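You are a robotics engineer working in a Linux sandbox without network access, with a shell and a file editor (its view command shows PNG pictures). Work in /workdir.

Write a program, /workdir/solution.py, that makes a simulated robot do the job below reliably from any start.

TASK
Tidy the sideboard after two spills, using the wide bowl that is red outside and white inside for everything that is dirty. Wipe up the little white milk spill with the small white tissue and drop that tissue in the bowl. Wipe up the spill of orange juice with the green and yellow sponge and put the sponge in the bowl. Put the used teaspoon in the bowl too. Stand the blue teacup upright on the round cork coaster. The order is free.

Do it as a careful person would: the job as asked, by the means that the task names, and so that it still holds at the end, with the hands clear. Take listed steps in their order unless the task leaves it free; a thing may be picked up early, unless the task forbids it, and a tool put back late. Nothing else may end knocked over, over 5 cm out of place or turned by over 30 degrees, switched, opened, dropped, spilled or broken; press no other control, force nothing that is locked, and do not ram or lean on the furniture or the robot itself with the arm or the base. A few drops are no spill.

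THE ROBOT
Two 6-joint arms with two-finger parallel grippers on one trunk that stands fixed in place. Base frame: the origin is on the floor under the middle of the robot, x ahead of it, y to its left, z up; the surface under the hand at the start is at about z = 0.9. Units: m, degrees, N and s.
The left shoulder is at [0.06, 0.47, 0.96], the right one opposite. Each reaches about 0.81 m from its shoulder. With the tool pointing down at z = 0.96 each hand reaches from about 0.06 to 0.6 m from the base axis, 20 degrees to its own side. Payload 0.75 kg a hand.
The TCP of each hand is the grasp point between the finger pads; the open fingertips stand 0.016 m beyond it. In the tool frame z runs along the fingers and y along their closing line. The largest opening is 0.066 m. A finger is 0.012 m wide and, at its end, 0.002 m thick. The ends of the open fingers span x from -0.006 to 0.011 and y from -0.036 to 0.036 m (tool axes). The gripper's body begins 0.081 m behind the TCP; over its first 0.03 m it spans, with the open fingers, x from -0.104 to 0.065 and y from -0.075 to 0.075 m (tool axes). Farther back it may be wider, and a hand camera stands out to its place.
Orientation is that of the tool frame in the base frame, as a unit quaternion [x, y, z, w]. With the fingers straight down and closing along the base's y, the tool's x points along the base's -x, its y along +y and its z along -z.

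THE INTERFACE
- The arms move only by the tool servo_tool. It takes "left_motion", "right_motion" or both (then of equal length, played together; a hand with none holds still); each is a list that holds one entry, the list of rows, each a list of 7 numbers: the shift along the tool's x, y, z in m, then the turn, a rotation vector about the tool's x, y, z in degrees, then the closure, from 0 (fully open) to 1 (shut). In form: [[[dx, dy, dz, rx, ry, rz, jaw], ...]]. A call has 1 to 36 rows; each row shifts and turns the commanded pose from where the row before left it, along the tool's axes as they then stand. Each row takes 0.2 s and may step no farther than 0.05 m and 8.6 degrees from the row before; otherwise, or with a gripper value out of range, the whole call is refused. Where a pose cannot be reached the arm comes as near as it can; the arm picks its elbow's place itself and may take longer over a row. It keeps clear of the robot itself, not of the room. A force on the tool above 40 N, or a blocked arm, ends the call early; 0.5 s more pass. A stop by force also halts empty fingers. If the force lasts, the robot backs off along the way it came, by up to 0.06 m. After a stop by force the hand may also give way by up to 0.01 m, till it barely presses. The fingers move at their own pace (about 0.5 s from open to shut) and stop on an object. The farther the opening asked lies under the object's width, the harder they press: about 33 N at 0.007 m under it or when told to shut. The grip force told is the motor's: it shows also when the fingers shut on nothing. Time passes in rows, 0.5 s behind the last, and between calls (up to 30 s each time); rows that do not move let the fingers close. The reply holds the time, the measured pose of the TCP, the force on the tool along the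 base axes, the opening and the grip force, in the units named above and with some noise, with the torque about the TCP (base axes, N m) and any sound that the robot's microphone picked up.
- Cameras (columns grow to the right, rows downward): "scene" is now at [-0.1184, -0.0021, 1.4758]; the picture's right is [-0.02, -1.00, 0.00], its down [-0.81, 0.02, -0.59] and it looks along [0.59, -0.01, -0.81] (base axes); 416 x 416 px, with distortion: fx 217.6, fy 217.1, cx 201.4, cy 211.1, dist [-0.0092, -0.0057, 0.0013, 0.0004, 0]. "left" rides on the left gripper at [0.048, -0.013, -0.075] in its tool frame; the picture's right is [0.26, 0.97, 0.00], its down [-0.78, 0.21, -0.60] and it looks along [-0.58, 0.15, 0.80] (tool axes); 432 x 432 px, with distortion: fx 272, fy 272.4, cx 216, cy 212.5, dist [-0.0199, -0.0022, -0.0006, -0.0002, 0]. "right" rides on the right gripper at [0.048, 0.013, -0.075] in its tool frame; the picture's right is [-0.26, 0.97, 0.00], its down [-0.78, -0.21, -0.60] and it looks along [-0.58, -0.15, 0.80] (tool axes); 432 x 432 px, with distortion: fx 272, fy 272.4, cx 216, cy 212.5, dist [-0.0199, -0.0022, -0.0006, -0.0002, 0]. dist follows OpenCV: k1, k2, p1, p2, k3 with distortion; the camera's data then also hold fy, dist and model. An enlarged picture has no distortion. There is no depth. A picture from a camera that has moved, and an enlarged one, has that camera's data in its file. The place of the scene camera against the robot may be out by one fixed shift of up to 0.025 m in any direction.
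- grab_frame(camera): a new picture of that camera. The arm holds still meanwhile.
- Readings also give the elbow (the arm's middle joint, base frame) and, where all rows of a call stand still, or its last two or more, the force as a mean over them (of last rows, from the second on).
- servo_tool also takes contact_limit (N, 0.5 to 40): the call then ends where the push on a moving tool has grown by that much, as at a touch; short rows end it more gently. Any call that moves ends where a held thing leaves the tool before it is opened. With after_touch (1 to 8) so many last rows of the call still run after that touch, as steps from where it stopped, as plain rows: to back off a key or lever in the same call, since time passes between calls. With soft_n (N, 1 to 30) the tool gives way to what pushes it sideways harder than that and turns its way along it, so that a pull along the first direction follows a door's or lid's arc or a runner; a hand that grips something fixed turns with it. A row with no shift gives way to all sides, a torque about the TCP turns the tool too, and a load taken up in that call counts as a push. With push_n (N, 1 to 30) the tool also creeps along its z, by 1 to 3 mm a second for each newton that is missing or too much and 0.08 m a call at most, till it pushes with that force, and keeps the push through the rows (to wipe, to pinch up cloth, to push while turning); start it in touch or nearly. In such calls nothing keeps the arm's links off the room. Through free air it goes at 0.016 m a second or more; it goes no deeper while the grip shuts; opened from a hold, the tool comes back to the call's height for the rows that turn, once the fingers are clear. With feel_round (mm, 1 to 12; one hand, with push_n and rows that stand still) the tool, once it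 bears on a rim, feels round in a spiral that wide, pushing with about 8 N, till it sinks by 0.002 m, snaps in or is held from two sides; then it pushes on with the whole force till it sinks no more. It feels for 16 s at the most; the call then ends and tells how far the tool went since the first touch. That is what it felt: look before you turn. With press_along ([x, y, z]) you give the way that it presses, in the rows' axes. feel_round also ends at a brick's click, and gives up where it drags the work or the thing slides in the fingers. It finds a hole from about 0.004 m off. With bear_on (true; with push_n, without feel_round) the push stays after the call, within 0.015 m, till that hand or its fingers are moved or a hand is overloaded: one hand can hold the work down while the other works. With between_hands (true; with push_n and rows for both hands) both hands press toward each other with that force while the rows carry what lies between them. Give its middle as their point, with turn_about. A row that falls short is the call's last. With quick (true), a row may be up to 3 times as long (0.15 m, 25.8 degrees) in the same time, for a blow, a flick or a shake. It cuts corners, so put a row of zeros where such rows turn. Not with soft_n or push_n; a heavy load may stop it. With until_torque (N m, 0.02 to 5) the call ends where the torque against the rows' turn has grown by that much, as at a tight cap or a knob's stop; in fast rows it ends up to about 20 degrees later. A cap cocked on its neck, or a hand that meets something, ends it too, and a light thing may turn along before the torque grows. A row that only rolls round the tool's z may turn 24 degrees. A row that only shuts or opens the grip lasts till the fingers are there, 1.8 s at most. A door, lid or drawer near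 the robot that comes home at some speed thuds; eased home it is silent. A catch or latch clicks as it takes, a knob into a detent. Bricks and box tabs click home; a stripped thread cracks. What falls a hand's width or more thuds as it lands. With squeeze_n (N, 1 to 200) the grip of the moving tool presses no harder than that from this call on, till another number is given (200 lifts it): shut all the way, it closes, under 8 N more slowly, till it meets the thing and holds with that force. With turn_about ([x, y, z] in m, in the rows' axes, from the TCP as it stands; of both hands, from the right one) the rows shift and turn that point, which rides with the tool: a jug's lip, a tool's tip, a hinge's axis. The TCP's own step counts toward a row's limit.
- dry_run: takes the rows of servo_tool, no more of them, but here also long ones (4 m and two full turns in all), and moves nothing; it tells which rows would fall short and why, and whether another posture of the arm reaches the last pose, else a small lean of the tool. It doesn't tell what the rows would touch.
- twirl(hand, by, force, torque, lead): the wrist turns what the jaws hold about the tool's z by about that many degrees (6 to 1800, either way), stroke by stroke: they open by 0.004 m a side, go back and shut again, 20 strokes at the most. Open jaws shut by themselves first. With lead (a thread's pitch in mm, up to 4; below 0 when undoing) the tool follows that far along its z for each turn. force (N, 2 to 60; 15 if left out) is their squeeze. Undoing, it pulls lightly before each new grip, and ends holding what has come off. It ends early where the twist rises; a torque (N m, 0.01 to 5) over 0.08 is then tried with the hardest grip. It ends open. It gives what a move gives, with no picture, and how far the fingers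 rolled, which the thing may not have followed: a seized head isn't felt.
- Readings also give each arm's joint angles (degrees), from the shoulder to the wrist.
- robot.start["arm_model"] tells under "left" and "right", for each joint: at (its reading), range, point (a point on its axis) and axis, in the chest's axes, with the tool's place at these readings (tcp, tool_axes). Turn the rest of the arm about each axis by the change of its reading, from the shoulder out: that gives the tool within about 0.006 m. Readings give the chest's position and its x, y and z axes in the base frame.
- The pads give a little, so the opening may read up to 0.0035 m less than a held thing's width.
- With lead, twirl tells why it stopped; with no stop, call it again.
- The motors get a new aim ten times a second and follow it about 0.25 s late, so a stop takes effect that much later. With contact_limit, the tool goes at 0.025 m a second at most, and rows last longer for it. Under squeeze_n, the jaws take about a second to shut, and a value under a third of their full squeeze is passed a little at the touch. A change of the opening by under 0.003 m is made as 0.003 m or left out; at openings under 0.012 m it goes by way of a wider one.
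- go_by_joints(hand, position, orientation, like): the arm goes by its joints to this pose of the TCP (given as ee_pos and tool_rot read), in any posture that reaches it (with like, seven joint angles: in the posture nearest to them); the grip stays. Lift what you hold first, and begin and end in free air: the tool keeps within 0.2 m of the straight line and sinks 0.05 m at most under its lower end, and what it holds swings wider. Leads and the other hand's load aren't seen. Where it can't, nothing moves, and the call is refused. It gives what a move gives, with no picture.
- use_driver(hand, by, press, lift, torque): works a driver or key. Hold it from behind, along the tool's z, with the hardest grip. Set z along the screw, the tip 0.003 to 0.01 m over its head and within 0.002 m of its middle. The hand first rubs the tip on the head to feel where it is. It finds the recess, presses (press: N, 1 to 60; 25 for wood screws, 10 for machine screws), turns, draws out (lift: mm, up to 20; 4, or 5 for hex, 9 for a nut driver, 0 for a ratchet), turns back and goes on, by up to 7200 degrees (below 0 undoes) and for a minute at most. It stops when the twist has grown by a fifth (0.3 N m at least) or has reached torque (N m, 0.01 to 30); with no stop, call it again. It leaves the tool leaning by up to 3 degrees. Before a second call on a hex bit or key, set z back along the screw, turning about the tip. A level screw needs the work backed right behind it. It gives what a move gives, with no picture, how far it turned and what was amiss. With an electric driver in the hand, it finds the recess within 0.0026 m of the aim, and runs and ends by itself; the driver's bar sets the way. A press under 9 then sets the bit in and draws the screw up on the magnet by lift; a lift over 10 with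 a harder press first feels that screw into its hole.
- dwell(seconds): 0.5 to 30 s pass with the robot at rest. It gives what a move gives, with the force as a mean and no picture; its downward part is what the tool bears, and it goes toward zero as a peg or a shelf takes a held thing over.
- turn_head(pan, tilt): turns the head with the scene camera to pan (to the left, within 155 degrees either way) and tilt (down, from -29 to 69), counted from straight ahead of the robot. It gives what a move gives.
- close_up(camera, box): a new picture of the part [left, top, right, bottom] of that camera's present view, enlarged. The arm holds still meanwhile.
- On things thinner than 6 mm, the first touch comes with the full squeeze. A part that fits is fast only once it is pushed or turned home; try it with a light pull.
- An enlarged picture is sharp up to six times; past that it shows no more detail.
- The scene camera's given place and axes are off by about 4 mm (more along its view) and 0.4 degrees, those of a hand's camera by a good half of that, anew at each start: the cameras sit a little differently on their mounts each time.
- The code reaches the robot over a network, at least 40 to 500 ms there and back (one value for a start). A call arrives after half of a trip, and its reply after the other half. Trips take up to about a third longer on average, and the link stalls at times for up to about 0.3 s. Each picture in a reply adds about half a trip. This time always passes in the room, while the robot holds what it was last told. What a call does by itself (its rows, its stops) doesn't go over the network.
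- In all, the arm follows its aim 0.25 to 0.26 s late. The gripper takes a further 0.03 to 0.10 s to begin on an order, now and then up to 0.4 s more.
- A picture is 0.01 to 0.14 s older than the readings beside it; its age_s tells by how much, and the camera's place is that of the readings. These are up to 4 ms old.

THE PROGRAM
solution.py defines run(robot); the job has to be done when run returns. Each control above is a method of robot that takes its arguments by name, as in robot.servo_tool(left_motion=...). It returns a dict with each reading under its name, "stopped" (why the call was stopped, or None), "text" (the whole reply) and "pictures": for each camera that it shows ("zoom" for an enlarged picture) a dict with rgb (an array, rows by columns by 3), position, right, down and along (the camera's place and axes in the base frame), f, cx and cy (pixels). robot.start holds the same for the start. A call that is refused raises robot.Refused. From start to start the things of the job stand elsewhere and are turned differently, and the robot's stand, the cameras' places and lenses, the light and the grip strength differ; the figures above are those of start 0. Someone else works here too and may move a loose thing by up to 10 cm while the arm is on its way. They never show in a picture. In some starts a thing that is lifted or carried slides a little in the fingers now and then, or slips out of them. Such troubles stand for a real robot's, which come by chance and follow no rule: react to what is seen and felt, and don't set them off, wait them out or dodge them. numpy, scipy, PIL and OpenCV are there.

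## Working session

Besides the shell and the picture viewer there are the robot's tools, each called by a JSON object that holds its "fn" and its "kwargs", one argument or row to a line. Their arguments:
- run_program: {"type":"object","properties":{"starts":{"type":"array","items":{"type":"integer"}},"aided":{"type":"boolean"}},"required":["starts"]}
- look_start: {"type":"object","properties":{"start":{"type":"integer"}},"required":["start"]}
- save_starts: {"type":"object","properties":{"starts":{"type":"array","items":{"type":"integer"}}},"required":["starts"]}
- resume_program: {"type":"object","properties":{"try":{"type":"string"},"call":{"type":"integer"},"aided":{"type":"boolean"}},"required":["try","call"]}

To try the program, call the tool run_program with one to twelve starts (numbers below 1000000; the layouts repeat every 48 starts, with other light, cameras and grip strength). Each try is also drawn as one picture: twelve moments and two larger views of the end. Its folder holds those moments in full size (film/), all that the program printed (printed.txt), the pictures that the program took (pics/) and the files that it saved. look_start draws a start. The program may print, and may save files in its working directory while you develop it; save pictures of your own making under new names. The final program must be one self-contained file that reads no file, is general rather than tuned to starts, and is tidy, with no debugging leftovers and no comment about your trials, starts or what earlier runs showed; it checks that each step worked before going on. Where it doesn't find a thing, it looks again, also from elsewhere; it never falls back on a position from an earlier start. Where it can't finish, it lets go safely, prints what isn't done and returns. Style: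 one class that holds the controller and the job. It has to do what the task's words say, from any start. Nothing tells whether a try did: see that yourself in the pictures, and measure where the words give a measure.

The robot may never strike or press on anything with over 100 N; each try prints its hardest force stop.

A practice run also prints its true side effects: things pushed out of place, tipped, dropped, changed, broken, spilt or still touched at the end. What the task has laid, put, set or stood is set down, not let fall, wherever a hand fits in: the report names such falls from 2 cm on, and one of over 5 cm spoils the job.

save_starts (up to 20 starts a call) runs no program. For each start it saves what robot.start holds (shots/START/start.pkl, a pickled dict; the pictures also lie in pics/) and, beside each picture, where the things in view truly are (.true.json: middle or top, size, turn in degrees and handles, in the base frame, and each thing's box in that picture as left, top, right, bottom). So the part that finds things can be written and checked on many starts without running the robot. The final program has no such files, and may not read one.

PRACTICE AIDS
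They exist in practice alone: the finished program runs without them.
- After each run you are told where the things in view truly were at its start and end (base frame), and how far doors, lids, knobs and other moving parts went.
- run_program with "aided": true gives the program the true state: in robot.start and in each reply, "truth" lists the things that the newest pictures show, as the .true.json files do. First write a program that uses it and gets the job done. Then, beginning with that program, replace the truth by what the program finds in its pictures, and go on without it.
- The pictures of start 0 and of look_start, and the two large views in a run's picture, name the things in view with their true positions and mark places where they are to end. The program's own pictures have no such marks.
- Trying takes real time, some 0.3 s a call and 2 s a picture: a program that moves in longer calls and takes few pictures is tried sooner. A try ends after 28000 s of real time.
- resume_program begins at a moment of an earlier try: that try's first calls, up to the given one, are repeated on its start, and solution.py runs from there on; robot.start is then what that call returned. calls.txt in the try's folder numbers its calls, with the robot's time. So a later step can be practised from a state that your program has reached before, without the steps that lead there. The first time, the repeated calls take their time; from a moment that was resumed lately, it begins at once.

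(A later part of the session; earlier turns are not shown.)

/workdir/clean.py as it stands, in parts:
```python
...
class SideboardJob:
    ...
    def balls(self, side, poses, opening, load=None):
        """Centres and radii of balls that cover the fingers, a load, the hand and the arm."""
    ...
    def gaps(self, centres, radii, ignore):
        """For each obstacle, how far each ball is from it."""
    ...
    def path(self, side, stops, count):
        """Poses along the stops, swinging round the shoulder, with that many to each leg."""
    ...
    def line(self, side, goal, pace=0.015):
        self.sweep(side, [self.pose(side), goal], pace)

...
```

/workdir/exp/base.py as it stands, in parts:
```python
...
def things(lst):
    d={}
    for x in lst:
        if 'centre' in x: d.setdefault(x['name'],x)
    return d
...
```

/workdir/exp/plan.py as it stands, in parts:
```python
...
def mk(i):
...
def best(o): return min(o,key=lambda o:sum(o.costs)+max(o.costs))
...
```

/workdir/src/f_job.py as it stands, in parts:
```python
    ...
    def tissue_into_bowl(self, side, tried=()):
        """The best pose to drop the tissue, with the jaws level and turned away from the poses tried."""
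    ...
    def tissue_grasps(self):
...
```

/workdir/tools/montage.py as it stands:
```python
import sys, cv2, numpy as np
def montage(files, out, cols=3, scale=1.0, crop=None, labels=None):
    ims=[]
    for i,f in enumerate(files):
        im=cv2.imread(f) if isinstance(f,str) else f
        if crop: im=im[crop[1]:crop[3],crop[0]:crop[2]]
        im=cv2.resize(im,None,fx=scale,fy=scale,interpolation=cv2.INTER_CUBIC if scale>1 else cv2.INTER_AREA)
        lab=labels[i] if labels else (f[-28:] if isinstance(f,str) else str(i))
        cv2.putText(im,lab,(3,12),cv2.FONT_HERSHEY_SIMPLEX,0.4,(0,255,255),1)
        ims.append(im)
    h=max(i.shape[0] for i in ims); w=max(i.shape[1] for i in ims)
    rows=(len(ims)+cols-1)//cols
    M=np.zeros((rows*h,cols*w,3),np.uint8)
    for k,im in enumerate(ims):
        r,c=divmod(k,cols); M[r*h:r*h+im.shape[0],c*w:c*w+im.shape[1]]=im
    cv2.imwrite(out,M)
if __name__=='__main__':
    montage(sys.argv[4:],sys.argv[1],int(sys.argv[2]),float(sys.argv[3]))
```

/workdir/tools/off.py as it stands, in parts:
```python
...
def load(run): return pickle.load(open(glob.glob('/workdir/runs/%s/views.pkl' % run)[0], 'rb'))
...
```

```bash
cd /workdir && cat src/e_look.py; cat tools/cling.py; cat tools/bowl.py; cat tools/brief.sh; cat build.sh; ls /tmp/cl.pkl; ls
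```

```text
    # ------------------------------------------------------------------ looking

    def aim_head(self, pan):
        self.call("turn_head", pan=float(pan), tilt=45)
        self.call("dwell", seconds=1)
        self.wide = self.view_of(self.call("grab_frame", camera="scene")["pictures"]["scene"], "scene")
        self.map_room(self.wide)

    def scene_view(self):
        """Three enlarged pictures of the head camera, joined to one strip across the sideboard."""
        step = self.wide.rgb.shape[1] // 3
        top = int(self.project(self.wide, [self.front + 0.25, 0, TABLE + 0.02])[0, 1] - step / 2)
        boxes = [[left, top, left + step + 2, top + step + 2] for left in (0, 2 * step, step)]
        tiles = [self.call("close_up", camera="scene", box=box)["pictures"]["zoom"] for box in boxes]
        height, width = tiles[-1]["rgb"].shape[:2]
        strip = dict(tiles[-1], cx=tiles[-1]["cx"] + width, rgb=np.zeros((height, 3 * width, 3), np.uint8))
        for tile in tiles:
            scale = strip["f"] / tile["f"]
            warp = np.float32([[scale, 0, strip["cx"] - scale * tile["cx"]],
                               [0, scale, strip["cy"] - scale * tile["cy"]]])
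            cv2.warpAffine(tile["rgb"], warp, (3 * width, height), strip["rgb"], borderMode=cv2.BORDER_TRANSPARENT)
        return self.view_of(strip, "scene")

    def hand_view(self, side):
        self.call("dwell", seconds=0.5)
        return self.view_of(self.call("grab_frame", camera=side)["pictures"][side], side)

    def survey(self):
        """Looks with the head camera and notes where the things with a known outline are."""
        self.scene = self.scene_view()
        self.note_shapes(self.scene)

    def overview(self):
        """Takes the empty hands out of the way and notes where everything is."""
        for side in SHOULDER:
            if not self.load[side]:
                self.rest(side)
        self.survey()
        self.note_flat(self.scene)

    def note_shapes(self, view, names=tuple(SHAPES)):
        """Notes which of these things a view shows, and keeps the outlines that help to calibrate."""
        for name in names:
            self.seen.discard(name)
            if any(load and load.name == name for load in self.load.values()):
                continue
            sighting = self.sight(view, name)
            if not sighting and name == "sponge" and name in self.handled:
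                sighting = self.sight(view, name, "yellow")
            if not sighting:
                continue
            self.seen.add(name)
            if name == "cup" and self.on_coaster(sighting.spot):
                eye = self.camera_pose(view)[0]
                sighting.spot[:2] += (eye[:2] - sighting.spot[:2]) * BULK["coaster"][1] / (eye[2] - SHAPES[name][1])
            moved = self.apart(sighting.spot, self.things.get(name, NOWHERE))
            poorer = sighting.cover < min(0.6, self.covers.get(name, 0) - 0.1)
            if poorer and moved < (0.03 if name == "coaster" else 0.01):
                continue
            self.things[name], self.covers[name] = sighting.spot, sighting.cover
            if name == "cup" and (moved > 0.015 or len(self.handles) != 1):
                self.note_handle(view)
            if view.camera == "scene" and name not in self.handled and (moved > 0.003 or name not in self.marks):
                sighting.mark = self.marks[name] = "%s %d" % (name, len(self.sightings))
                self.sightings.append(sighting)

    def on_coaster(self, place, within=0.045):
        return self.apart(place, self.things.get("coaster", NOWHERE)) < within

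    def note_handle(self, view):
        """Where the handle doesn't show, it is before or behind the cup."""
        handle = self.find_handle(view)
        behind = np.arctan2(*(self.things["cup"][:2] - self.camera_pose(view)[0][:2])[::-1])
        self.handles = [behind, behind + np.pi] if handle is None else [handle]

    def flat_things(self, view):
        """The tissue, the spills and the spoon, as far as the view shows them on the sideboard."""
        shown = self.open_table(view)
        bright = self.patches(view, "white", shown)
        whites = [patch for patch in bright if patch.crisp > 0.55]
        glare = [patch for patch in bright if patch.radius > 0.009 and view.camera != "scene"]
        tissue = next((p for p in whites if p.radius > 0.012 and p.area > 0.001 and p.mottle > 0.02), None)
        found = {"tissue": tissue}
        for name, patches in (("milk", whites), ("juice", self.patches(view, "orange", shown))):
            found[name] = next((p for p in patches if p is not tissue and p.radius > 0.009
                                and p.mottle < 0.045 and p.whole > 0.5), None)
        for patch in filter(None, [*found.values(), *glare]):
            shown &= patch.distance > 0.004
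        unsought = view.camera != "scene" or "spoon" in self.binned
        return dict(found, spoon=self.find_spoon(view, shown, SPOON_SURE if unsought else SPOON_LIKELY))

    def note_flat(self, view, names=("tissue", "spoon", "milk", "juice")):
        found = self.flat_things(view)
        for name in names:
            thing = found[name]
            self.seen.discard(name)
            if thing and name in BULK:
                self.things[name] = np.r_[thing.middle, thing.yaw if name == "spoon" else 0]
                self.seen.add(name)
            elif thing and (name not in self.spills or thing.area > self.spills[name].area):
                self.spills[name] = thing

    def in_place(self, name, view):
        """Whether a close view agrees that the thing is where it was noted, as far as it shows that place."""
        spot = self.things[name]
        if name == "spoon":
            near = np.array(list(product(np.arange(-6, 7), repeat=3))) * [0.002, 0.002, 1.3 * DEG]
            edges, shown = self.spoon_edges(view, spot + near)
            return edges.max() > 0.31 or shown.mean() < 0.4
        points = self.outline(name, -0.011) if name in SHAPES else self.circle(spot, 0.025, TABLE)
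        pixels = self.project(view, points).T[::-1]
        colours = view.masks["green"] | view.masks["yellow"] if name == "sponge" else view.masks["grey"]
        shown = ndimage.map_coordinates(~view.hidden & (view.rgb.max(2) > 0), pixels, order=0)
        return shown.sum() < 8 or ndimage.map_coordinates(colours, pixels, order=0)[shown].mean() > 0.7

    def compare(self, side):
        """Adds what a hand camera shows of the things just surveyed to the calibration."""
        view = self.hand_view(side)
        for name in sorted(self.seen & set(self.marks) - self.handled):
            sighting = self.sight(view, name)
            if sighting and self.apart(sighting.spot, self.things[name]) < 0.06:
                sighting.mark = self.marks[name]
                self.sightings.append(sighting)
        self.calibrate()
        self.note_shapes(self.scene)
        return view

    def look_at(self, side, place, heading, distance):
        """Goes to the easiest pose near that heading from which the hand camera sees the place, if any."""
        target = np.r_[place[:2], TABLE + 0.03]
        angles = self.leaning_out(side, target, heading + np.arange(-30, 31, 15) * DEG, np.arange(0, 46, 9) * DEG)
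        poses = np.concatenate([self.placing([0.048 - 0.5 * far, 0, 0.86 * far - 0.075], target, angles)
                                for far in (distance, distance - 0.04)])
        cost = (self.strain(side, poses, SPAN, margin=0.05) + 10 * np.abs(poses[:, 3] - heading)
                + 400 * np.maximum(TABLE + 0.16 - poses[:, 2], 0))
        if cost.min() < TOO_TIGHT:
            self.use(side, SPAN)
            self.travel(side, poses[cost.argmin()])
        return cost.min() < TOO_TIGHT

    def prepare(self):
        """Clears the view, finds the things and calibrates both arms."""
        for side in SHOULDER:
            self.jaw[side] = 0.0
            now = self.pose(side)
            inward = np.r_[SHOULDER[side][:2] + 0.22 * self.toward(self.bearing(side, now))[:2], 1.17, now[3:]]
            with suppress(RuntimeError):
                self.sweep(side, self.path(side, [now, inward, REST[side]], 12), 0.04)
        for pan in (0, 20, -20):
            self.aim_head(pan)
            bowl = self.sight(self.scene_view(), "bowl")
            if bowl:
                self.aim_head(np.arctan2(bowl.spot[1], 0.6) / DEG)
                break
        self.overview()
        for side in SHOULDER:
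            self.align(side)
        self.map_room(self.wide)
        self.spills.clear()

    def align(self, side):
        """Shows the hand camera the nearest known things from several sides."""
        names = sorted(self.marks, key=lambda name: self.apart(self.things[name], SHOULDER[side]))
        for name, swing, distance in zip(names[:2] * 2, (0, 25, -45, -25), (0.3, 0.38, 0.36, 0.3)):
            heading = self.bearing(side, self.things[name]) - swing * DEG * np.sign(SHOULDER[side][1])
            if self.look_at(side, self.things[name], heading, distance):
                self.survey()
                self.compare(side)

    def locate(self, *names):
        """Looks with the hand cameras for those things or spills that the head camera doesn't show."""
        places = [(self.back - 0.13, y) for y in (0.0, 0.15, -0.15, 0.3, -0.3)]
        places += [(self.front + 0.12, y) for y in (0.3, -0.3)]
        for name, place in product(names, [*places, None]):
            if name in (self.things if name in ("bowl", "coaster") else self.seen | set(self.spills)):
                continue
            if place is None:
                raise RuntimeError("the %s was not found" % name)
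            side = "left" if place[1] >= 0 else "right"
            if self.look_at(side, place, self.bearing(side, place), 0.34):
                (self.note_shapes if name in SHAPES else self.note_flat)(self.hand_view(side), [name])

    def use(self, side, opening):
        """Gets the other arm out of the way, and has these jaws open so wide with their next move."""
        self.rest("right" if side == "left" else "left")
        self.jaw[side] = 1 - opening / SPAN
import sys; sys.path.insert(0,'tools')
from off import *
import re
def cases(*pre):
    for run in sorted(sum((glob.glob('runs/%s*'%p) for p in pre),[])):
        name=run.split('/')[-1]; D=load(name)
        for n,v in re.findall(r'#(\d+) clinging  -> (\S+)',open(run+'/log.txt').read()):
            hs=[d for d in D if d['n']<=int(n) and d['cam']!='scene'][-2:]
            z=[truth(h).get('small tissue',{}).get('centre',[0,0,0])[2] for h in hs]
            yield name,int(n),float(v),hs,z
if __name__=='__main__':
    last=None
    for name,n,v,hs,z in cases(*sys.argv[1:]):
        print(('\n'+name if name!=last else ''),'[%d %.0f z%.3f]'%(n,v,z[1]),end=''); last=name
import sys; sys.path.insert(0,'tools')
from off import *
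import re
for run in sorted(sum((glob.glob('runs/%s*'%p) for p in sys.argv[1:]),[])):
    name=run.split('/')[-1]; D=load(name); L=open(run+'/log.txt').read().split('\n'); last=None
    for d in D:
        T=truth(d)
        if 'noodle bowl' not in T: continue
        x=np.r_[T['noodle bowl']['centre'],T['noodle bowl']['yaw']]
        if last is not None and (np.abs(x-last)[:2].max()>.002 or abs((x[3]-last[3]+180)%360-180)>2):
            ls=[l for l in L if re.match(r'\s*[\d.]+ #(\d+) (descend|line|travel|lift)',l) and ln<int(re.search(r'#(\d+)',l).group(1))<=d['n']]
            print(name,ln,d['n'],(x-last)*[1e3,1e3,1e3,1],'binned',sorted(d['binned']),d['load'], ' | '.join(re.sub(r'.*#\d+ (\w+) (\w).*@(\[[^]]*\]).*',r'\1 \2\3',l) for l in ls[-1:]))
        last=x; ln=d['n']
#!/bin/bash
for d in /workdir/runs/$1*; do echo "== $(basename $d) $(grep -E 'take .* (sponge|spoon|cup)' $d/log.txt | sed -E 's/.*take (l|r)[a-z]* ([a-z]+).* g0\.0*([0-9]+).*/\2:\3/' | tr '\n' ' ') $(tail -1 $d/log.txt | cut -c1-90)"; grep -E '!!|stop:|text:|residue.*(arr|\[\[)|in_place.*False' $d/log.txt | cut -c1-170; done
#!/bin/sh
cd /workdir; cat src/a_head.py src/b_arm.py src/c_vision.py src/d_things.py src/e_look.py src/f_job.py > clean.py
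if [ "$1" = final ]; then cp clean.py solution.py; else cat clean.py exp/dev.py $1 > solution.py; fi
python -m py_compile solution.py && (python -m pyflakes clean.py 2>/dev/null; wc -l clean.py)
/tmp/cl.pkl
__pycache__
build.sh
clean.py
exp
pics
runs
shots
solution.py
src
start0
tools
view
```

```bash
cd /workdir && cat > /tmp/cl2.py <<'EOF'
import pickle, numpy as np, cv2
from scipy import ndimage
C=pickle.load(open('/tmp/cl.pkl','rb'))
print(len(C), [type(x) for x in C[0]])
def masks(rgb,hi,ratio=.65):
    s=cv2.GaussianBlur(rgb.astype(np.float32),(0,0),.8); h,l=s.max(2),s.min(2)
    return (l>ratio*h)&(h>hi)
rows=[]
for name,n,v,t,A,B,hid,tips in C:
    A=A.astype(np.float32);B=B.astype(np.float32)
    b,a=(cv2.GaussianBlur(l,(0,0),1.2)-cv2.GaussianBlur(l,(0,0),2.5) for l in (np.log(x.mean(2)+15) for x in (A,B)))
    near=cv2.line(np.zeros(a.shape,np.uint8),*np.array(tips).astype(int),1,170)>0
    near&=ndimage.binary_erosion(~hid&(B.max(2)>0),iterations=5)
    sel=near&(np.minimum(abs(a),abs(b))>.015)
    s=np.sign(a*b)
    out=[s[sel].sum()]
    for hi in (50,70,90,110,125):
        m=masks(A,hi)&masks(B,hi)
        out.append(s[sel&m].sum())
    rows.append((t,name,n,out))
for t,name,n,out in sorted(rows,key=lambda r:(-r[0],-r[3][0]))[:40]:
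    print(t,name,n,[int(o) for o in out])
F=np.array([r[3] for r in rows if not r[0]]);print(F.max(0),len(F))
EOF
python /tmp/cl2.py
```

```text
48 [<class 'str'>, <class 'int'>, <class 'float'>, <class 'bool'>, <class 'numpy.ndarray'>, <class 'numpy.ndarray'>, <class 'numpy.ndarray'>, <class 'numpy.ndarray'>]
True 032_start124 13 [2688, 1673, 962, 590, 501, 311]
True 032_start124 6 [2611, 1504, 930, 624, 312, 225]
True 036_start223 173 [1942, 1976, 1702, 1541, 1468, 1416]
True 033_start148 194 [529, 532, 456, 420, 398, 365]
True 033_start148 174 [493, 504, 465, 419, 358, 401]
False 036_start198 173 [963, 530, 535, 746, 568, 351]
False 036_start193 192 [913, 738, 742, 650, 612, 676]
False 036_start193 212 [701, 389, 218, 54, 22, 15]
False 036_start202 173 [653, 134, 129, 93, 62, 208]
False 036_start195 200 [574, 687, 683, 768, 654, 661]
False 036_start196 171 [565, 83, 32, 15, -2, -2]
False 036_start193 172 [525, 353, 228, 92, 24, 7]
False 036_start202 195 [525, 525, 589, 580, 410, 304]
False 036_start199 176 [478, 355, 219, 39, 22, 17]
False 036_start223 195 [478, 355, 497, 628, 427, 372]
False 036_start223 214 [410, 347, 464, 505, 408, 351]
False 036_start206 177 [397, 37, 62, 38, 39, 38]
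False 036_start199 196 [332, 243, 263, 307, 522, 604]
False 036_start195 179 [297, 70, -126, -267, -181, 24]
False 036_start199 218 [267, 149, 59, 0, 0, 0]
False 036_start203 200 [197, -78, 0, 0, 0, 0]
False 036_start198 194 [181, 83, 157, 151, 143, 185]
False 036_start202 215 [180, 287, 276, 313, 441, 521]
False 033_start166 233 [150, 91, 115, 184, 223, 221]
False 033_start148 218 [137, -90, -120, -38, 86, 83]
False 033_start144 199 [95, 101, 71, 19, 7, 24]
False 033_start162 185 [87, 109, 80, 31, 33, 46]
False 036_start207 176 [81, 92, 68, 47, 33, 37]
False 033_start179 174 [28, 22, 50, 38, -8, -25]
False 033_start156 176 [-9, -7, -14, -16, -16, -16]
False 032_start124 31 [-21, -99, -126, -138, 3, 1]
False 033_start146 174 [-30, -27, -26, -28, -19, 9]
False 032_start124 40 [-46, 21, -44, -44, -6, -13]
False 033_start177 174 [-54, -13, -21, -21, 8, 5]
False 033_start174 173 [-59, -47, -33, 49, 80, 65]
False 036_start195 221 [-68, -46, 37, 237, 480, 564]
False 032_start124 49 [-70, -19, -108, -104, 7, -14]
False 033_start170 178 [-85, -22, -24, -26, -24, 3]
False 032_start124 22 [-95, -85, -116, -127, 3, -12]
False 036_start196 191 [-105, -53, -37, 56, 25, 6]
[963. 738. 742. 768. 654. 676.] 43
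```

```bash
cd /workdir && python tools/bowl.py 036 | cut -c1-220; grep -nE "tissue|drop|clinging|descend|travel" runs/036_start223/log.txt | sed -n 1,80p | cut -c1-200
```

```text
036_start223 166 170 [ 2. -5.  1. -9.] binned ['spoon', 'tissue'] {'left': None, 'right': None} 
036_start223 228 232 [  1. -10.   2. -15.] binned ['spoon'] {'left': None, 'right': None} 
036_start223 232 235 [ 2.  2. -2.  1.] binned ['spoon'] {'left': None, 'right': None} lift r[0.351 0.135 1.067 h-99 r24 l-55]
036_start310 96 105 [2. 5. 5. 0.] binned [] {'left': 'spoon', 'right': None} descend l[0.381 -0.080 0.970 h-105 r30 l20]
036_start310 105 114 [-2. -5. -5.  0.] binned ['spoon'] {'left': None, 'right': None} travel l[0.171 0.659 1.158 h59 r-0 l-0]
4:  16.4 #14 overview  -> spoon[ 0.602  0.424 -0.314] tissue[0.414 0.023] milk[0.52  0.061]13 juice[0.339 0.485]25
5:  24.1 #15 travel left [0.226 0.401 1.113 h-22 r0 l0] ->  @[0.228 0.402 1.113 h-22 r-0 l-1] g0.0660 F[ 9. -4. 11.]
8:  31.6 #21 travel left [0.313 0.322 1.182 h-67 r0 l0] ->  @[0.312 0.324 1.182 h-66 r0 l0] g0.0660 F[ -9.   7. -14.]
11:  40.7 #27 travel left [0.196 0.305 1.165 h20 r-0 l0] ->  @[0.199 0.303 1.164 h20 r1 l-0] g0.0660 F[ 8. -7. 12.]
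14:  48.1 #33 travel left [0.271 0.221 1.113 h-17 r-0 l0] ->  @[0.267 0.224 1.114 h-17 r0 l0] g0.0660 F[-8.  9. -7.]
17:  57.4 #39 travel left [0.170 0.660 1.160 h60 r0 l0] ->  @[0.170 0.660 1.156 h60 r-1 l-0] g0.0660 F[ -4.  -9. -12.]
18:  63.1 #40 travel right [0.232 -0.192 1.113 h58 r0 l0] ->  @[0.229 -0.197 1.111 h58 r-1 l-1] g0.0660 F[ -7. -11.  -8.]
21:  70.6 #46 travel right [0.335 -0.041 1.097 h90 r-12 l24] ->  @[0.333 -0.044 1.092 h90 r-12 l23] g0.0660 F[-12. -16.  -8.]
24:  79.6 #52 travel right [0.141 -0.164 1.147 h13 r6 l6] ->  @[0.143 -0.159 1.139 h13 r5 l6] g0.0660 F[ 5. 15.  9.]
27:  88.4 #58 travel right [0.260 0.064 1.052 h40 r12 l24] ->  @[0.258 0.062 1.048 h40 r11 l24] g0.0660 F[ -9. -23. -10.]
31:  99.7 #64 travel right [0.170 -0.660 1.160 h-60 r0 l0] ->  @[0.170 -0.657 1.158 h-60 r1 l0] g0.0660 F[ -5.   9. -14.]
33:  99.7 #67 overview  -> spoon[ 0.607  0.411 -0.314] tissue[0.419 0.015] milk[0.523 0.053]13 juice[0.345 0.475]24
34: 113.9 #69 travel left [0.588 0.418 1.027 h153 r0 l-20] ->  @[0.585 0.419 1.026 h153 r1 l-19] g0.0660 F[-19.   2.  -4.]
37: 121.6 #75 travel left [0.588 0.418 0.967 h153 r0 l-20] (spoon) ->  @[0.589 0.419 0.973 h153 r0 l-20] g0.0450 F[3. 1. 6.]
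41: 132.4 #84 descend left [0.588 0.418 0.917 h153 r0 l-20] ->  @[0.589 0.418 0.921 h153 r0 l-20] g0.0450 F[-4.  2.  3.]
45: 144.0 #88 travel left [0.400 0.221 1.077 h45 r0 l8] ->  @[0.396 0.223 1.078 h45 r1 l7] g0.0049 F[-13.  11.  -9.]
49: 154.7 #97 descend left [0.400 0.221 0.967 h45 r0 l8] ->  @[0.401 0.221 0.967 h45 r-0 l8] g0.0052 F[ 3. -0. 10.]
56: 169.9 #105 travel left [0.170 0.660 1.160 h60 r0 l0] ->  @[0.170 0.659 1.157 h60 r-0 l-1] g0.0000 F[ -4. -10. -12.]
58: 169.9 #108 overview  -> tissue[0.417 0.015] milk[0.523 0.053]13 juice[0.342 0.475]24
59: 180.8 #109 travel right [0.402 -0.007 1.027 h60 r0 l25] ->  @[0.400 -0.011 1.023 h60 r-0 l24] g0.0660 F[-14. -20.  -9.]
62: 188.4 #115 travel right [0.415 0.007 0.967 h75 r0 l30] (tissue) ->  @[0.415 0.006 0.970 h75 r-1 l30] g0.0499 F[3. 4. 8.]
63: 189.8 #117 in_place  -> True tissue
64: 189.8 #117 reach_for tissue  -> {side=right opening=0.050 pose=[0.415 0.007 0.917 h75 r0 l30] costs=(1.474, 29.401, 33.494)}
66: 200.3 #125 descend right [0.415 0.007 0.917 h75 r0 l30] ->  @[0.415 0.008 0.918 h75 r0 l31] g0.0499 F[-4. -4.  2.]
70: 211.7 #129 take right tissue 200 ((0.417, 0.015, 0.890, 0.040)) ->  @[0.415 0.009 0.941 h75 r2 l29] g0.0021 F[ -1.  -1. -11.]
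71: 217.6 #130 travel right [0.556 0.028 0.962 h18 r31 l42] ->  @[0.557 0.026 0.956 h18 r30 l41] g0.0021 F[-22. -22.  -4.]
73: 227.2 #138 descend right [0.556 0.028 0.912 h18 r31 l42] ->  @[0.557 0.028 0.916 h19 r31 l42] g0.0021 F[-2. -3.  2.]
85: 253.9 #150 travel right [0.393 -0.105 1.043 h18 r30 l38] ->  @[0.398 -0.102 1.029 h17 r28 l37] g0.0021 F[14. 13.  3.]
89: 266.2 #155 travel right [0.332 0.109 1.103 h260 r24 l-57] ->  @[0.329 0.106 1.096 h-100 r25 l-56] g0.0021 F[-11. -20.  -9.]
93: 275.9 #163 descend right [0.361 0.172 1.003 h260 r24 l-57] ->  @[0.363 0.172 1.004 h-100 r24 l-57] g0.0021 F[3. 5. 8.]
96: 292.5 #173 clinging  -> 1969.0
97: 307.4 #176 travel right [0.332 0.109 1.118 h60 r8 l60] ->  @[0.328 0.108 1.110 h60 r8 l59] g0.0018 F[-11. -21.  -8.]
101: 318.3 #185 descend right [0.361 0.172 1.018 h60 r8 l60] ->  @[0.363 0.172 1.016 h60 r8 l60] g0.0018 F[3. 5. 6.]
104: 335.0 #195 clinging  -> 488.0
105: 339.3 #197 travel right [0.333 0.104 1.118 h60 r8 l60] ->  @[0.336 0.109 1.083 h59 r7 l56] g0.0000 F[  1.  -1. -10.]
109: 347.8 #204 descend right [0.363 0.168 1.018 h60 r8 l60] ->  @[0.364 0.168 1.018 h60 r8 l59] g0.0000 F[3. 7. 6.]
112: 364.4 #214 clinging  -> 359.0
113: 377.6 #217 travel right [0.333 0.104 1.103 h260 r25 l-57] ->  @[0.333 0.102 1.096 h-99 r25 l-55] g0.0000 F[ -8. -17.  -3.]
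117: 387.3 #225 descend right [0.363 0.167 1.003 h260 r25 l-57] ->  @[0.364 0.167 1.001 h-100 r25 l-57] g0.0000 F[2. 6. 6.]
120: 404.0 #235 clinging  -> -515.0
123: 418.9 #238 travel right [0.170 -0.660 1.160 h-60 r0 l0] ->  @[0.170 -0.658 1.157 h-60 r1 l0] g0.0000 F[ -4.   8. -14.]
126: 428.9 #242 travel left [0.293 0.397 1.033 h315 r0 l0] ->  @[0.293 0.399 1.038 h-44 r-0 l1] g0.0655 F[0. 1. 8.]
129: 437.4 #248 travel left [0.295 0.395 0.973 h316 r0 l0] (sponge) ->  @[0.296 0.397 0.980 h-45 r0 l1] g0.0585 F[1. 2. 7.]
133: 449.6 #258 descend left [0.295 0.395 0.916 h316 r0 l0] ->  @[0.293 0.396 0.917 h-44 r0 l-0] g0.0585 F[-1.  1. -3.]
137: 458.3 #265 descend left [0.295 0.395 0.923 h316 r0 l0] ->  @[0.295 0.395 0.921 h-44 r0 l0] g0.0585 F[0. 0. 8.]
141: 471.0 #271 travel left [0.342 0.428 0.975 h0 r0 l-15] ->  @[0.340 0.426 0.978 h-1 r-0 l-16] g0.0096 F[-7.  0.  2.]
143: 478.9 #277 descend left [0.342 0.428 0.925 h0 r0 l-15] ->  @[0.342 0.428 0.924 h-0 r-0 l-15] g0.0096 F[-4.  1.  7.]
151: 501.2 #287 travel left [0.467 0.430 0.982 h-0 r1 l-17] ->  @[0.465 0.427 0.983 h0 r1 l-18] g0.0094 F[-17.   1.  -2.]
155: 508.7 #291 travel left [0.353 0.178 1.067 h30 r0 l-15] ->  @[0.353 0.179 1.074 h30 r-0 l-15] g0.0091 F[ 2. -2.  7.]
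159: 519.0 #300 descend left [0.353 0.178 0.977 h30 r0 l-15] ->  @[0.353 0.177 0.977 h30 r-0 l-16] g0.0091 F[ 1. -3.  8.]
166: 534.7 #308 travel left [0.170 0.660 1.160 h60 r0 l0] ->  @[0.173 0.663 1.153 h60 r-1 l-2] g0.0000 F[ 3.  4. -2.]
169: 544.8 #312 travel left [0.303 -0.042 1.060 h310 r-8 l30] ->  @[0.300 -0.039 1.060 h-50 r-8 l30] g0.0655 F[-9. 19. -8.]
172: 551.6 #318 travel left [0.316 -0.081 1.000 h320 r-8 l30] (cup) ->  @[0.316 -0.077 1.000 h-40 r-7 l29] g0.0395 F[-8. 21. -5.]
176: 561.2 #326 descend left [0.316 -0.081 0.950 h320 r-8 l30] ->  @[0.317 -0.081 0.948 h-40 r-8 l30] g0.0395 F[ 0. -0.  6.]
179: 573.1 #330 travel left [0.605 0.285 0.996 h0 r-8 l30] (coaster) ->  @[0.605 0.283 1.000 h0 r-8 l30] g0.0049 F[ 3. -3.  5.]
182: 587.7 #343 descend left [0.605 0.285 0.956 h0 r-8 l30] ->  @[0.605 0.286 0.950 h0 r-8 l30] g0.0047 F[-12.   5.  -3.]
186: 598.4 #346 travel left [0.170 0.660 1.160 h60 r0 l0] ->  @[0.172 0.659 1.158 h60 r-1 l-0] g0.0398 F[ -4.  -8. -13.]
189:done ['spoon', 'tissue', 'sponge', 'cup'] ['juice', 'milk'] cpu 42
```

```bash
cd /workdir && cat tools/off.py; cat exp/dev.py; ls tools exp
```

```text
"""offline replay helpers"""
import pickle, sys, glob, importlib.util, numpy as np, cv2
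from types import SimpleNamespace
sys.path.insert(0, '/workdir/tools')
from montage import montage
np.set_printoptions(suppress=True, linewidth=200, precision=3)
spec = importlib.util.spec_from_file_location('clean', '/workdir/clean.py'); M = importlib.util.module_from_spec(spec); spec.loader.exec_module(M)
def load(run): return pickle.load(open(glob.glob('/workdir/runs/%s/views.pkl' % run)[0], 'rb'))
def job_of(d, job=None):
    if job is None: job = M.SideboardJob(SimpleNamespace(start=d['state']))
    job.state = dict(d['state']); job.errors = dict(d['errors']); job.things = dict(d['things']); job.whites = dict(d.get('whites', {})); job.wiped = set(d.get('wiped', ())); job.handles = list(d.get('handles', ())); job.level = dict(d.get('level', dict(left=0., right=0.)))
    return job
def view_of(job, d):
    p = dict(d['pic']); p['rgb'] = cv2.imdecode(p['rgb'], 1)
    return job.view_of(p, d['cam'])
def bgr(x): return np.ascontiguousarray(np.uint8(np.clip(x, 0, 255))[..., ::-1])
def truth(d): return {t['name']: t for t in d['state'].get('truth', [])} if isinstance(d['state'].get('truth'), list) else d['state'].get('truth')
TN = {'bowl': 'noodle bowl', 'cup': 'teacup', 'coaster': 'coaster', 'sponge': 'sponge', 'spoon': 'teaspoon', 'tissue': 'small tissue'}
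def true_spot(T, n):
    t = T.get(TN[n])
    if t is None: return None
    c = np.array((t.get('centre') or t.get('top'))[:2]); yaw = np.radians(t.get('yaw', 0))
    if n == 'cup': c = c - 0.013 * np.array([np.cos(yaw), np.sin(yaw)])
    return np.r_[c, yaw]


# ---- development tracing (not part of the final program)
import pickle, time, traceback, functools
np.set_printoptions(suppress=True, linewidth=200, precision=3)
LOG = open('log.txt', 'w'); DUMP = []; CALLS = open('moves.txt', 'w')
def say(*a): print(*a, file=LOG, flush=True)
def _fmt(x):
    if isinstance(x, np.ndarray):
        if x.shape == (6,): return '[%.3f %.3f %.3f h%.0f r%.0f l%.0f]' % (*x[:3], *np.degrees(x[3:]))
        return str(x) if x.size < 8 else 'arr%s' % (x.shape,)
    if isinstance(x, SimpleNamespace): return '{%s}' % ' '.join('%s=%s' % (k, _fmt(v)) for k, v in vars(x).items() if k not in ('distance', 'glare', 'rgb', 'masks', 'hidden', 'lens', 'axes', 'basis', 'pivot'))
    if isinstance(x, (tuple, list)): return '(%s)' % ', '.join(map(_fmt, x))
    if isinstance(x, float): return '%.3f' % x
    return '' if callable(x) else str(x)
def _trace(name):
    f = getattr(SideboardJob, name)
    @functools.wraps(f)
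    def g(self, *a, **k):
        t = time.process_time()
        try: r = f(self, *a, **k)
        except Exception as e:
            if not getattr(e, 'told', 0): say('%6.1f #%d !! %s: %r' % (self.state['time'], self.n, name, e)); e.told = 1
            raise
        side = a[0] if a and isinstance(a[0], str) and a[0] in SHOULDER else None
        tail = ' @%s g%.4f F%s' % (_fmt(self.pose(side)), self.state[side + '_opening'], np.round(self.state[side + '_wrist_force'])) if side and name in MOVES else ''
        if name in ('survey', 'overview'): tail = ' '.join('%s%s' % (n, self.things[n][:3 if n in ('spoon', 'sponge') else 2].round(3)) for n in sorted(self.seen) if n in self.things and (n in SHAPES) == (name == 'survey')) + (' H%s' % np.degrees(self.handles).round() if name == 'survey' else '') + ' ' + ' '.join('%s%s%.0f' % (n, s.middle, s.area * 1e4) for n, s in self.spills.items() if n not in self.wiped and name == 'overview')
        if name == 'compare': r0 = None; tail = 'scene %s arm %s n%d' % ((self.errors['scene'] * [57, 57, 57, 1e3, 1e3, 1e3]).round(1), np.degrees(self.errors[side][:6]).round(1), len(self.sightings))
        if name == 'touch': tail += ' level %.4f' % self.level[side]
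        if name == 'in_place': tail = ' %s' % a[0]
        if name == 'map_room': tail = 'front %.3f jugs %s' % (self.front, self.jugs)
        say('%6.1f #%d %s %s -> %s%s%s' % (self.state['time'], self.n, name, '' if name in ('map_room', 'in_place', 'clinging') else ' '.join(_fmt(x) for x in a), '' if r is None or name == 'compare' else _fmt(r), tail, ' cpu%.1f' % (time.process_time() - t) if time.process_time() - t > 3 else ''))
        return r
    setattr(SideboardJob, name, g)
MOVES = 'touch travel descend take let_go lift step_aside line'.split()
for _n in MOVES + 'survey overview compare map_room in_place clinging reach_for into_bowl residue clear_spoon clear_milk clear_juice move_cup recover'.split(): _trace(_n)
_call = SideboardJob.call; SideboardJob.n = 0
def _c(self, control, **k):
    r = _call(self, control, **k); self.n += 1
    for s in SHOULDER:
        if s + '_motion' in k: print(self.n, '%.1f' % self.state['time'], s[0], 'rows', len(k[s + '_motion'][0]), _fmt(self.pose(s)), 'lead', (self.lead[s] * [1e3, 1e3, 1e3, 57, 57, 57]).round(0), 'F', np.round(self.state[s + '_wrist_force']), 'g%.4f' % self.state[s + '_opening'], file=CALLS, flush=True)
    if r.get('stopped'): say('   stop:', r['stopped'], '|', [l for l in r['text'].split('\n') if 'stopped' in l])
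    odd = [l for l in r['text'].split('\n') if any(w in l for w in ('sound', 'heard', 'short', 'thud'))]
    if odd: say('   text:', odd)
    return r
SideboardJob.call = _c
_view = SideboardJob.view_of
def _v(self, picture, camera):
    p = dict(picture); p['rgb'] = cv2.imencode('.png', p['rgb'])[1]
    DUMP.append(dict(n=self.n, pic=p, cam=camera, state={k: v for k, v in self.state.items() if k not in ('pictures', 'text', 'arm_model')}, errors=dict(self.errors), things=dict(self.things), wiped=set(self.wiped), binned=set(self.binned), handles=list(self.handles), room=(self.front, self.jugs), load={s: l and l.name for s, l in self.load.items()}, whites=dict(self.whites), level=dict(self.level)))
    return _view(self, picture, camera)
SideboardJob.view_of = _v
def run(robot):
    job = SideboardJob(robot); t = time.process_time()
    try: job.run()
    except BaseException: say(traceback.format_exc()); raise
    finally: pickle.dump(DUMP, open('views.pkl', 'wb')); say('done', [n for n in ('spoon', 'tissue', 'sponge', 'cup') if job.finished(n)], sorted(job.wiped), 'cpu %.0f' % (time.process_time() - t))
exp:
an1.py
an2.py
an3.py
an4.py
base.py
collect.py
dev.py
e1.py
e10.py
e2.py
e3.py
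e4.py
e5.py
e6.py
e7.py
e8.py
e9.py
mkset.py
plan.py
resume.py
set.pkl
sight.pkl
sp2.py
sp3.py
sp4.py
sp5.py
spset.pkl
spset.py
t1.py
t10.py
t11.py
t12.py
t2.py
t3.py
t4.py
t5.py
t6.py
t7.py
t8.py
t9.py

tools:
bowl.py
brief.sh
cling.py
ed.py
fit.py
geo.py
montage.py
off.py
show.py
showlog.py
snaps.sh
```

```bash
cd /workdir && cat exp/plan.py | head -60; cat exp/resume.py; cat tools/ed.py
```

```text
"""offline planning over the truth layouts"""
import sys,time; sys.path.insert(0,'/workdir/tools')
from off import *
from geo import truth_of
from scipy import ndimage
d0=load('019_start9')[0]; DEG=M.DEG
def mk(i):
    T=truth_of(i); job=job_of(d0); tx=np.array(T['small tissue']['centre'][:2])
    job.front=tx[0]-0.189; job.back=job.front+M.TABLE_DEPTH; job.jugs=[tx+[.15,.72]]
    xs,ys=(M.CHART_ORIGIN[k]+M.CELL*np.arange(M.CHART_SIZE[k]) for k in(0,1))
    tall=(xs>job.back)[:,None]|((ys<tx[1]-0.2)[None]&(xs[:,None]>tx[0]+0.12+0.17*(ys[None]-tx[1]+0.2)))
    job.tall=M.CELL*(ndimage.distance_transform_edt(~tall)-ndimage.distance_transform_edt(tall))
    cs=[x for c in ('scene','left','right') for x in __import__('json').load(open(f'/workdir/shots/{i}/pics/000_{c}.true.json'))['things'] if x['name']=='coaster']
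    T.setdefault('coaster',cs[0]) if cs else 0
    job.things={n:true_spot(T,n) for n in TN if TN[n] in T}; job.handles=[job.things['cup'][2]] if 'cup' in job.things else []
    job.things['tissue'][:2]+=[.006,0]
    disc=lambda c,r:SimpleNamespace(points=job.circle(c,r,0)[:,:2],middle=c)
    job.spills={'milk':disc(tx+[.112,.032],.022),'juice':disc(tx+[-.066,.455],.03)}
    return job
def best(o): return min(o,key=lambda o:sum(o.costs)+max(o.costs))
def f(g,p=None):
    p=g.pose if p is None else p
    return '%s%s h%.0f r%.0f l%.0f'%(g.side[0].upper(),np.round(g.costs).astype(int),np.degrees(M.SideboardJob.wrap(p[3]-M.SideboardJob.bearing(g.side,p))),*np.degrees(p[4:]))
if __name__=='__main__':
  what=sys.argv[1].split(',')
  for i in eval(sys.argv[2]):
    job=mk(i); o=['%2d'%i]; t=time.process_time()
    if 'spoon' in job.things:
        if 'spoon' in what: g=best(job.spoon_grasps()); o.append('spoon '+f(g)+' o%.0f'%(g.opening*1e3))
        del job.things['spoon']
    if 'tissue' in what:
        g=best(job.tissue_grasps()); o.append('tis '+f(g)+' wipe r%.0f l%.0f'%tuple(np.degrees(job.tissue_strokes(g.side,job.spills['milk'].points)[0][0,4:])))
    del job.things['tissue']; job.wiped.add('milk')
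    if 'sponge' in job.things:
        if 'sponge' in what:
            g=best(job.sponge_grasps()); p=job.sponge_into_bowl(g.side,job.load_of('sponge',g.inside,job.sponge_balls()),g.end)[0]; o.append('spg '+f(g)+' e%d put r%.0f l%.0f z%.3f'%(g.end,*np.degrees(p[4:]),p[2]))
        del job.things['sponge']
    if 'cup' in what and 'cup' in job.things and 'coaster' in job.things: g=best(job.cup_grasps()); o.append('cup '+f(g)+(' relay%s'%g.relay[:2].round(2) if g.relay is not None else ''))
    print(' | '.join(o),'%.0fs'%(time.process_time()-t),flush=True)

def restore(job, run_name, n):
    D = pickle.load(open('/workdir/runs/%s/views.pkl' % run_name, 'rb'))
    d = [d for d in D if d['n'] <= n][-1]
    job.errors, job.things, job.whites = dict(d['errors']), dict(d['things']), dict(d['whites'])
    job.wiped, job.binned, job.handles = set(d['wiped']), set(d['binned']), list(d['handles'])
    job.handled = set('bowl cup coaster sponge spoon tissue'.split())
    w = [d for d in D if d['cam'] == 'scene' and 'dist' in d['pic']][-1]
    job.wide = _view(job, dict(w['pic'], rgb=cv2.imdecode(w['pic']['rgb'], 1)), 'scene'); job.wide.hidden[:] = False; job.wide.hidden[int(job.wide.lens[1, 2]) + 90:] = True
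    job.map_room(job.wide)
    return D
def snap(job, cam, tag):
    r = job.call('grab_frame', camera=cam); cv2.imwrite('snap_%s.png' % tag, r['pictures'][cam]['rgb'][..., ::-1])
    say(tag, [(t['name'], t['centre'], t.get('yaw')) for t in r.get('truth', []) if t['name'] in ('small tissue', 'sponge', 'teaspoon', 'teacup', 'noodle bowl')])
def run(robot):
    job = SideboardJob(robot)
    try: experiment(job)
    except BaseException: say(traceback.format_exc()); raise
    finally: pickle.dump(DUMP, open('views.pkl', 'wb'))
def sub(f,a,b):
    f='/workdir/src/'+f+'.py' if '/' not in f else f
    s=open(f).read(); assert s.count(a)==1,(f,a[:60],s.count(a)); open(f,'w').write(s.replace(a,b))
def method(f,name,text):
    """replace a whole method (with its decorator) by text"""
    import re
    f='/workdir/src/'+f+'.py'; s=open(f).read()
    m=re.search(r'(    @staticmethod\n)?    def %s\(.*?(?=\n(?:    @staticmethod\n)?    def |\n    # -----|\n\ndef run|\Z)'%name,s,re.S); assert m,name
    open(f,'w').write(s[:m.start()]+text.lstrip('\n')+s[m.end()+(0 if text else 1):])
```

```bash
cd /workdir && ./build.sh >/dev/null; cat > /tmp/tis.py <<'EOF'
import sys; sys.path.insert(0,'/workdir/exp')
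from plan import *
for i in range(40):
    try: job=mk(i)
    except Exception as e: print(i,'x',e); continue
    job.things.pop('spoon',None)
    o=['%2d'%i, 'bowl%s'%job.things['bowl'][:2].round(2), 'tis%s'%job.things['tissue'][:2].round(2)]
    G=list(job.tissue_grasps()); b=best(G)
    for g in G:
        p,c=job.tissue_into_bowl(g.side)
        ce,ra=job.balls(g.side,p,M.SPAN)
        t=dict(job.things); job.things={'bowl':t['bowl']}; gap=list(job.gaps(ce,ra,()))[-2 if 0 else len(job.jugs)+1].min(); job.things=t
        o.append(('*' if g is b else ' ')+'%s%s h%.0f r%.0f l%.0f z%.3f gap%.0f'%(g.side[0],np.round(g.costs).astype(int),*np.degrees(p[3:]),p[2],gap*1e3))
    print(' | '.join(o),flush=True)
EOF
python /tmp/tis.py
```

```text
 0 | bowl[0.34 0.04] | tis[ 0.42 -0.13] |  l[476   2 658] h300 r1 l15 z1.000 gap42 | *r[0 2 3] h60 r0 l30 z0.998 gap26
 1 | bowl[0.42 0.09] | tis[ 0.46 -0.08] |  l[308   2 722] h320 r-2 l15 z1.000 gap42 | *r[ 0  7 13] h60 r-3 l50 z1.022 gap23
 2 | bowl[0.37 0.09] | tis[ 0.42 -0.08] |  l[159   2 541] h300 r2 l10 z1.001 gap43 | *r[0 5 8] h60 r1 l45 z1.008 gap17
 3 | bowl[0.32 0.1 ] | tis[ 0.42 -0.08] |  l[ 62   1 131] h300 r0 l0 z1.001 gap44 | *r[0 3 1] h60 r4 l35 z0.996 gap18
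 4 | bowl[0.41 0.12] | tis[ 0.42 -0.08] |  l[ 15   1 567] h320 r-1 l10 z1.001 gap43 | *r[ 0 10  3] h40 r21 l46 z1.007 gap13
 5 | bowl[ 0.31 -0.1 ] | tis[ 0.42 -0.28] |  l[7018    4 7454] h300 r-4 l35 z0.996 gap18 | *r[0 1 0] h60 r-0 l0 z1.001 gap44
 6 | bowl[0.37 0.19] | tis[0.42 0.02] |  l[  6   1 144] h320 r-0 l0 z1.001 gap44 | *r[ 2 23 22] h80 r-24 l57 z1.018 gap11
 7 | bowl[0.42 0.09] | tis[ 0.46 -0.08] |  l[308   2 722] h320 r-2 l15 z1.000 gap42 | *r[ 0  7 13] h60 r-3 l50 z1.022 gap23
 8 | bowl[0.37 0.09] | tis[ 0.42 -0.08] |  l[159   2 541] h300 r2 l10 z1.001 gap43 | *r[0 5 8] h60 r1 l45 z1.008 gap17
 9 | bowl[0.36 0.09] | tis[ 0.42 -0.08] |  l[160   1 367] h300 r1 l5 z1.001 gap43 | *r[0 4 7] h60 r2 l40 z1.010 gap25
10 | bowl[0.38 0.08] | tis[ 0.42 -0.08] |  l[181   2 430] h300 r2 l10 z1.001 gap43 | *r[0 4 9] h60 r0 l40 z1.010 gap25
11 | bowl[0.37 0.09] | tis[ 0.42 -0.08] |  l[159   2 541] h300 r2 l10 z1.001 gap43 | *r[0 5 8] h60 r1 l45 z1.008 gap17
12 | bowl[0.37 0.04] | tis[ 0.42 -0.13] |  l[468   2 874] h300 r2 l15 z1.000 gap42 | *r[0 2 2] h60 r-1 l30 z0.998 gap26
13 | bowl[ 0.37 -0.01] | tis[ 0.42 -0.18] |  l[1018    2 1523] h300 r1 l25 z0.999 gap35 | *r[0 2 1] h60 r-2 l25 z0.999 gap35
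14 | bowl[0.37 0.09] | tis[ 0.42 -0.08] |  l[159   2 541] h300 r2 l10 z1.001 gap43 | *r[0 5 8] h60 r1 l45 z1.008 gap17
15 | bowl[0.34 0.08] | tis[ 0.42 -0.08] |  l[150   1 180] h300 r1 l5 z1.001 gap44 | *r[0 3 5] h60 r2 l35 z0.996 gap18
16 | bowl[0.37 0.09] | tis[ 0.42 -0.08] |  l[159   2 541] h300 r2 l10 z1.001 gap43 | *r[0 5 8] h60 r1 l45 z1.008 gap17
17 | bowl[0.37 0.14] | tis[ 0.42 -0.03] |  l[ 30   1 151] h320 r-0 l0 z1.001 gap44 | *r[ 1 10 10] h40 r25 l45 z1.007 gap14
18 | bowl[0.33 0.08] | tis[ 0.42 -0.08] |  l[152   1 188] h300 r0 l5 z1.001 gap44 | *r[0 3 5] h60 r2 l35 z0.996 gap18
19 | bowl[0.35 0.04] | tis[ 0.42 -0.13] |  l[508   2 658] h300 r1 l15 z1.000 gap42 | *r[0 2 3] h60 r0 l30 z0.998 gap26
20 | bowl[0.37 0.09] | tis[ 0.42 -0.08] |  l[159   2 541] h300 r2 l10 z1.001 gap43 | *r[0 5 8] h60 r1 l45 z1.008 gap17
21 | bowl[0.42 0.04] | tis[ 0.46 -0.13] |  l[ 640    2 1507] h300 r5 l25 z0.999 gap35 | *r[0 3 9] h60 r-4 l35 z0.996 gap18
22 | bowl[ 0.37 -0.12] | tis[ 0.42 -0.28] |  l[6929    6 7622] h300 r-2 l45 z1.008 gap17 | *r[0 1 1] h40 r1 l5 z1.001 gap43
23 | bowl[0.31 0.05] | tis[ 0.42 -0.13] |  l[206   1 400] h300 r0 l10 z1.001 gap43 | *r[0 2 1] h60 r2 l30 z0.998 gap26
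24 | bowl[0.37 0.09] | tis[ 0.42 -0.08] |  l[159   2 541] h300 r2 l10 z1.001 gap43 | *r[0 5 8] h60 r1 l45 z1.008 gap17
25 | bowl[0.36 0.19] | tis[0.42 0.02] |  l[ 9  1 94] h320 r-0 l0 z1.001 gap44 | *r[ 1 22 22] h260 r24 l-57 z1.018 gap21
26 | bowl[0.37 0.04] | tis[ 0.42 -0.13] |  l[468   2 874] h300 r2 l15 z1.000 gap42 | *r[0 2 2] h60 r-1 l30 z0.998 gap26
27 | bowl[ 0.37 -0.01] | tis[ 0.42 -0.18] |  l[1018    2 1523] h300 r1 l25 z0.999 gap35 | *r[0 2 1] h60 r-2 l25 z0.999 gap35
28 | bowl[ 0.37 -0.01] | tis[ 0.42 -0.18] |  l[1018    2 1527] h300 r1 l25 z0.999 gap35 | *r[0 2 1] h60 r-2 l25 z0.999 gap35
29 | bowl[0.37 0.04] | tis[ 0.42 -0.13] |  l[468   2 874] h300 r2 l15 z1.000 gap42 | *r[0 2 2] h60 r-1 l30 z0.998 gap26
30 | bowl[0.37 0.09] | tis[ 0.42 -0.08] |  l[159   2 541] h300 r2 l10 z1.001 gap43 | *r[0 5 8] h60 r1 l45 z1.008 gap17
31 | bowl[0.37 0.19] | tis[0.42 0.02] |  l[  6   1 144] h320 r-0 l0 z1.001 gap44 | *r[ 1 23 22] h80 r-24 l57 z1.018 gap11
32 | bowl[0.39 0.09] | tis[ 0.46 -0.08] |  l[310   2 451] h320 r-2 l10 z1.001 gap42 | *r[0 5 8] h60 r-0 l45 z1.008 gap17
33 | bowl[0.37 0.04] | tis[ 0.42 -0.13] |  l[468   2 874] h300 r2 l15 z1.000 gap42 | *r[0 2 2] h60 r-1 l30 z0.998 gap26
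34 | bowl[ 0.37 -0.01] | tis[ 0.42 -0.18] |  l[1018    2 1551] h300 r1 l25 z0.999 gap35 | *r[0 2 1] h60 r-2 l25 z0.999 gap35
35 | bowl[0.35 0.09] | tis[ 0.42 -0.08] |  l[139   1 239] h300 r1 l5 z1.001 gap43 | *r[0 4 5] h60 r2 l40 z1.010 gap25
36 | bowl[ 0.37 -0.11] | tis[ 0.42 -0.28] |  l[7048    5 7559] h300 r-2 l45 z1.008 gap17 | *r[0 1 1] h40 r1 l5 z1.001 gap43
37 | bowl[0.35 0.19] | tis[0.42 0.02] | *l[ 6  1 20] h320 r-0 l0 z1.001 gap44 |  r[ 2 21 22] h60 r9 l54 z1.020 gap15
38 | bowl[ 0.37 -0.01] | tis[ 0.42 -0.18] |  l[1018    2 1523] h300 r1 l25 z0.999 gap35 | *r[0 2 3] h60 r-2 l25 z0.999 gap35
39 | bowl[0.37 0.09] | tis[ 0.42 -0.08] |  l[159   2 541] h300 r2 l10 z1.001 gap43 | *r[0 5 8] h60 r1 l45 z1.008 gap17
```

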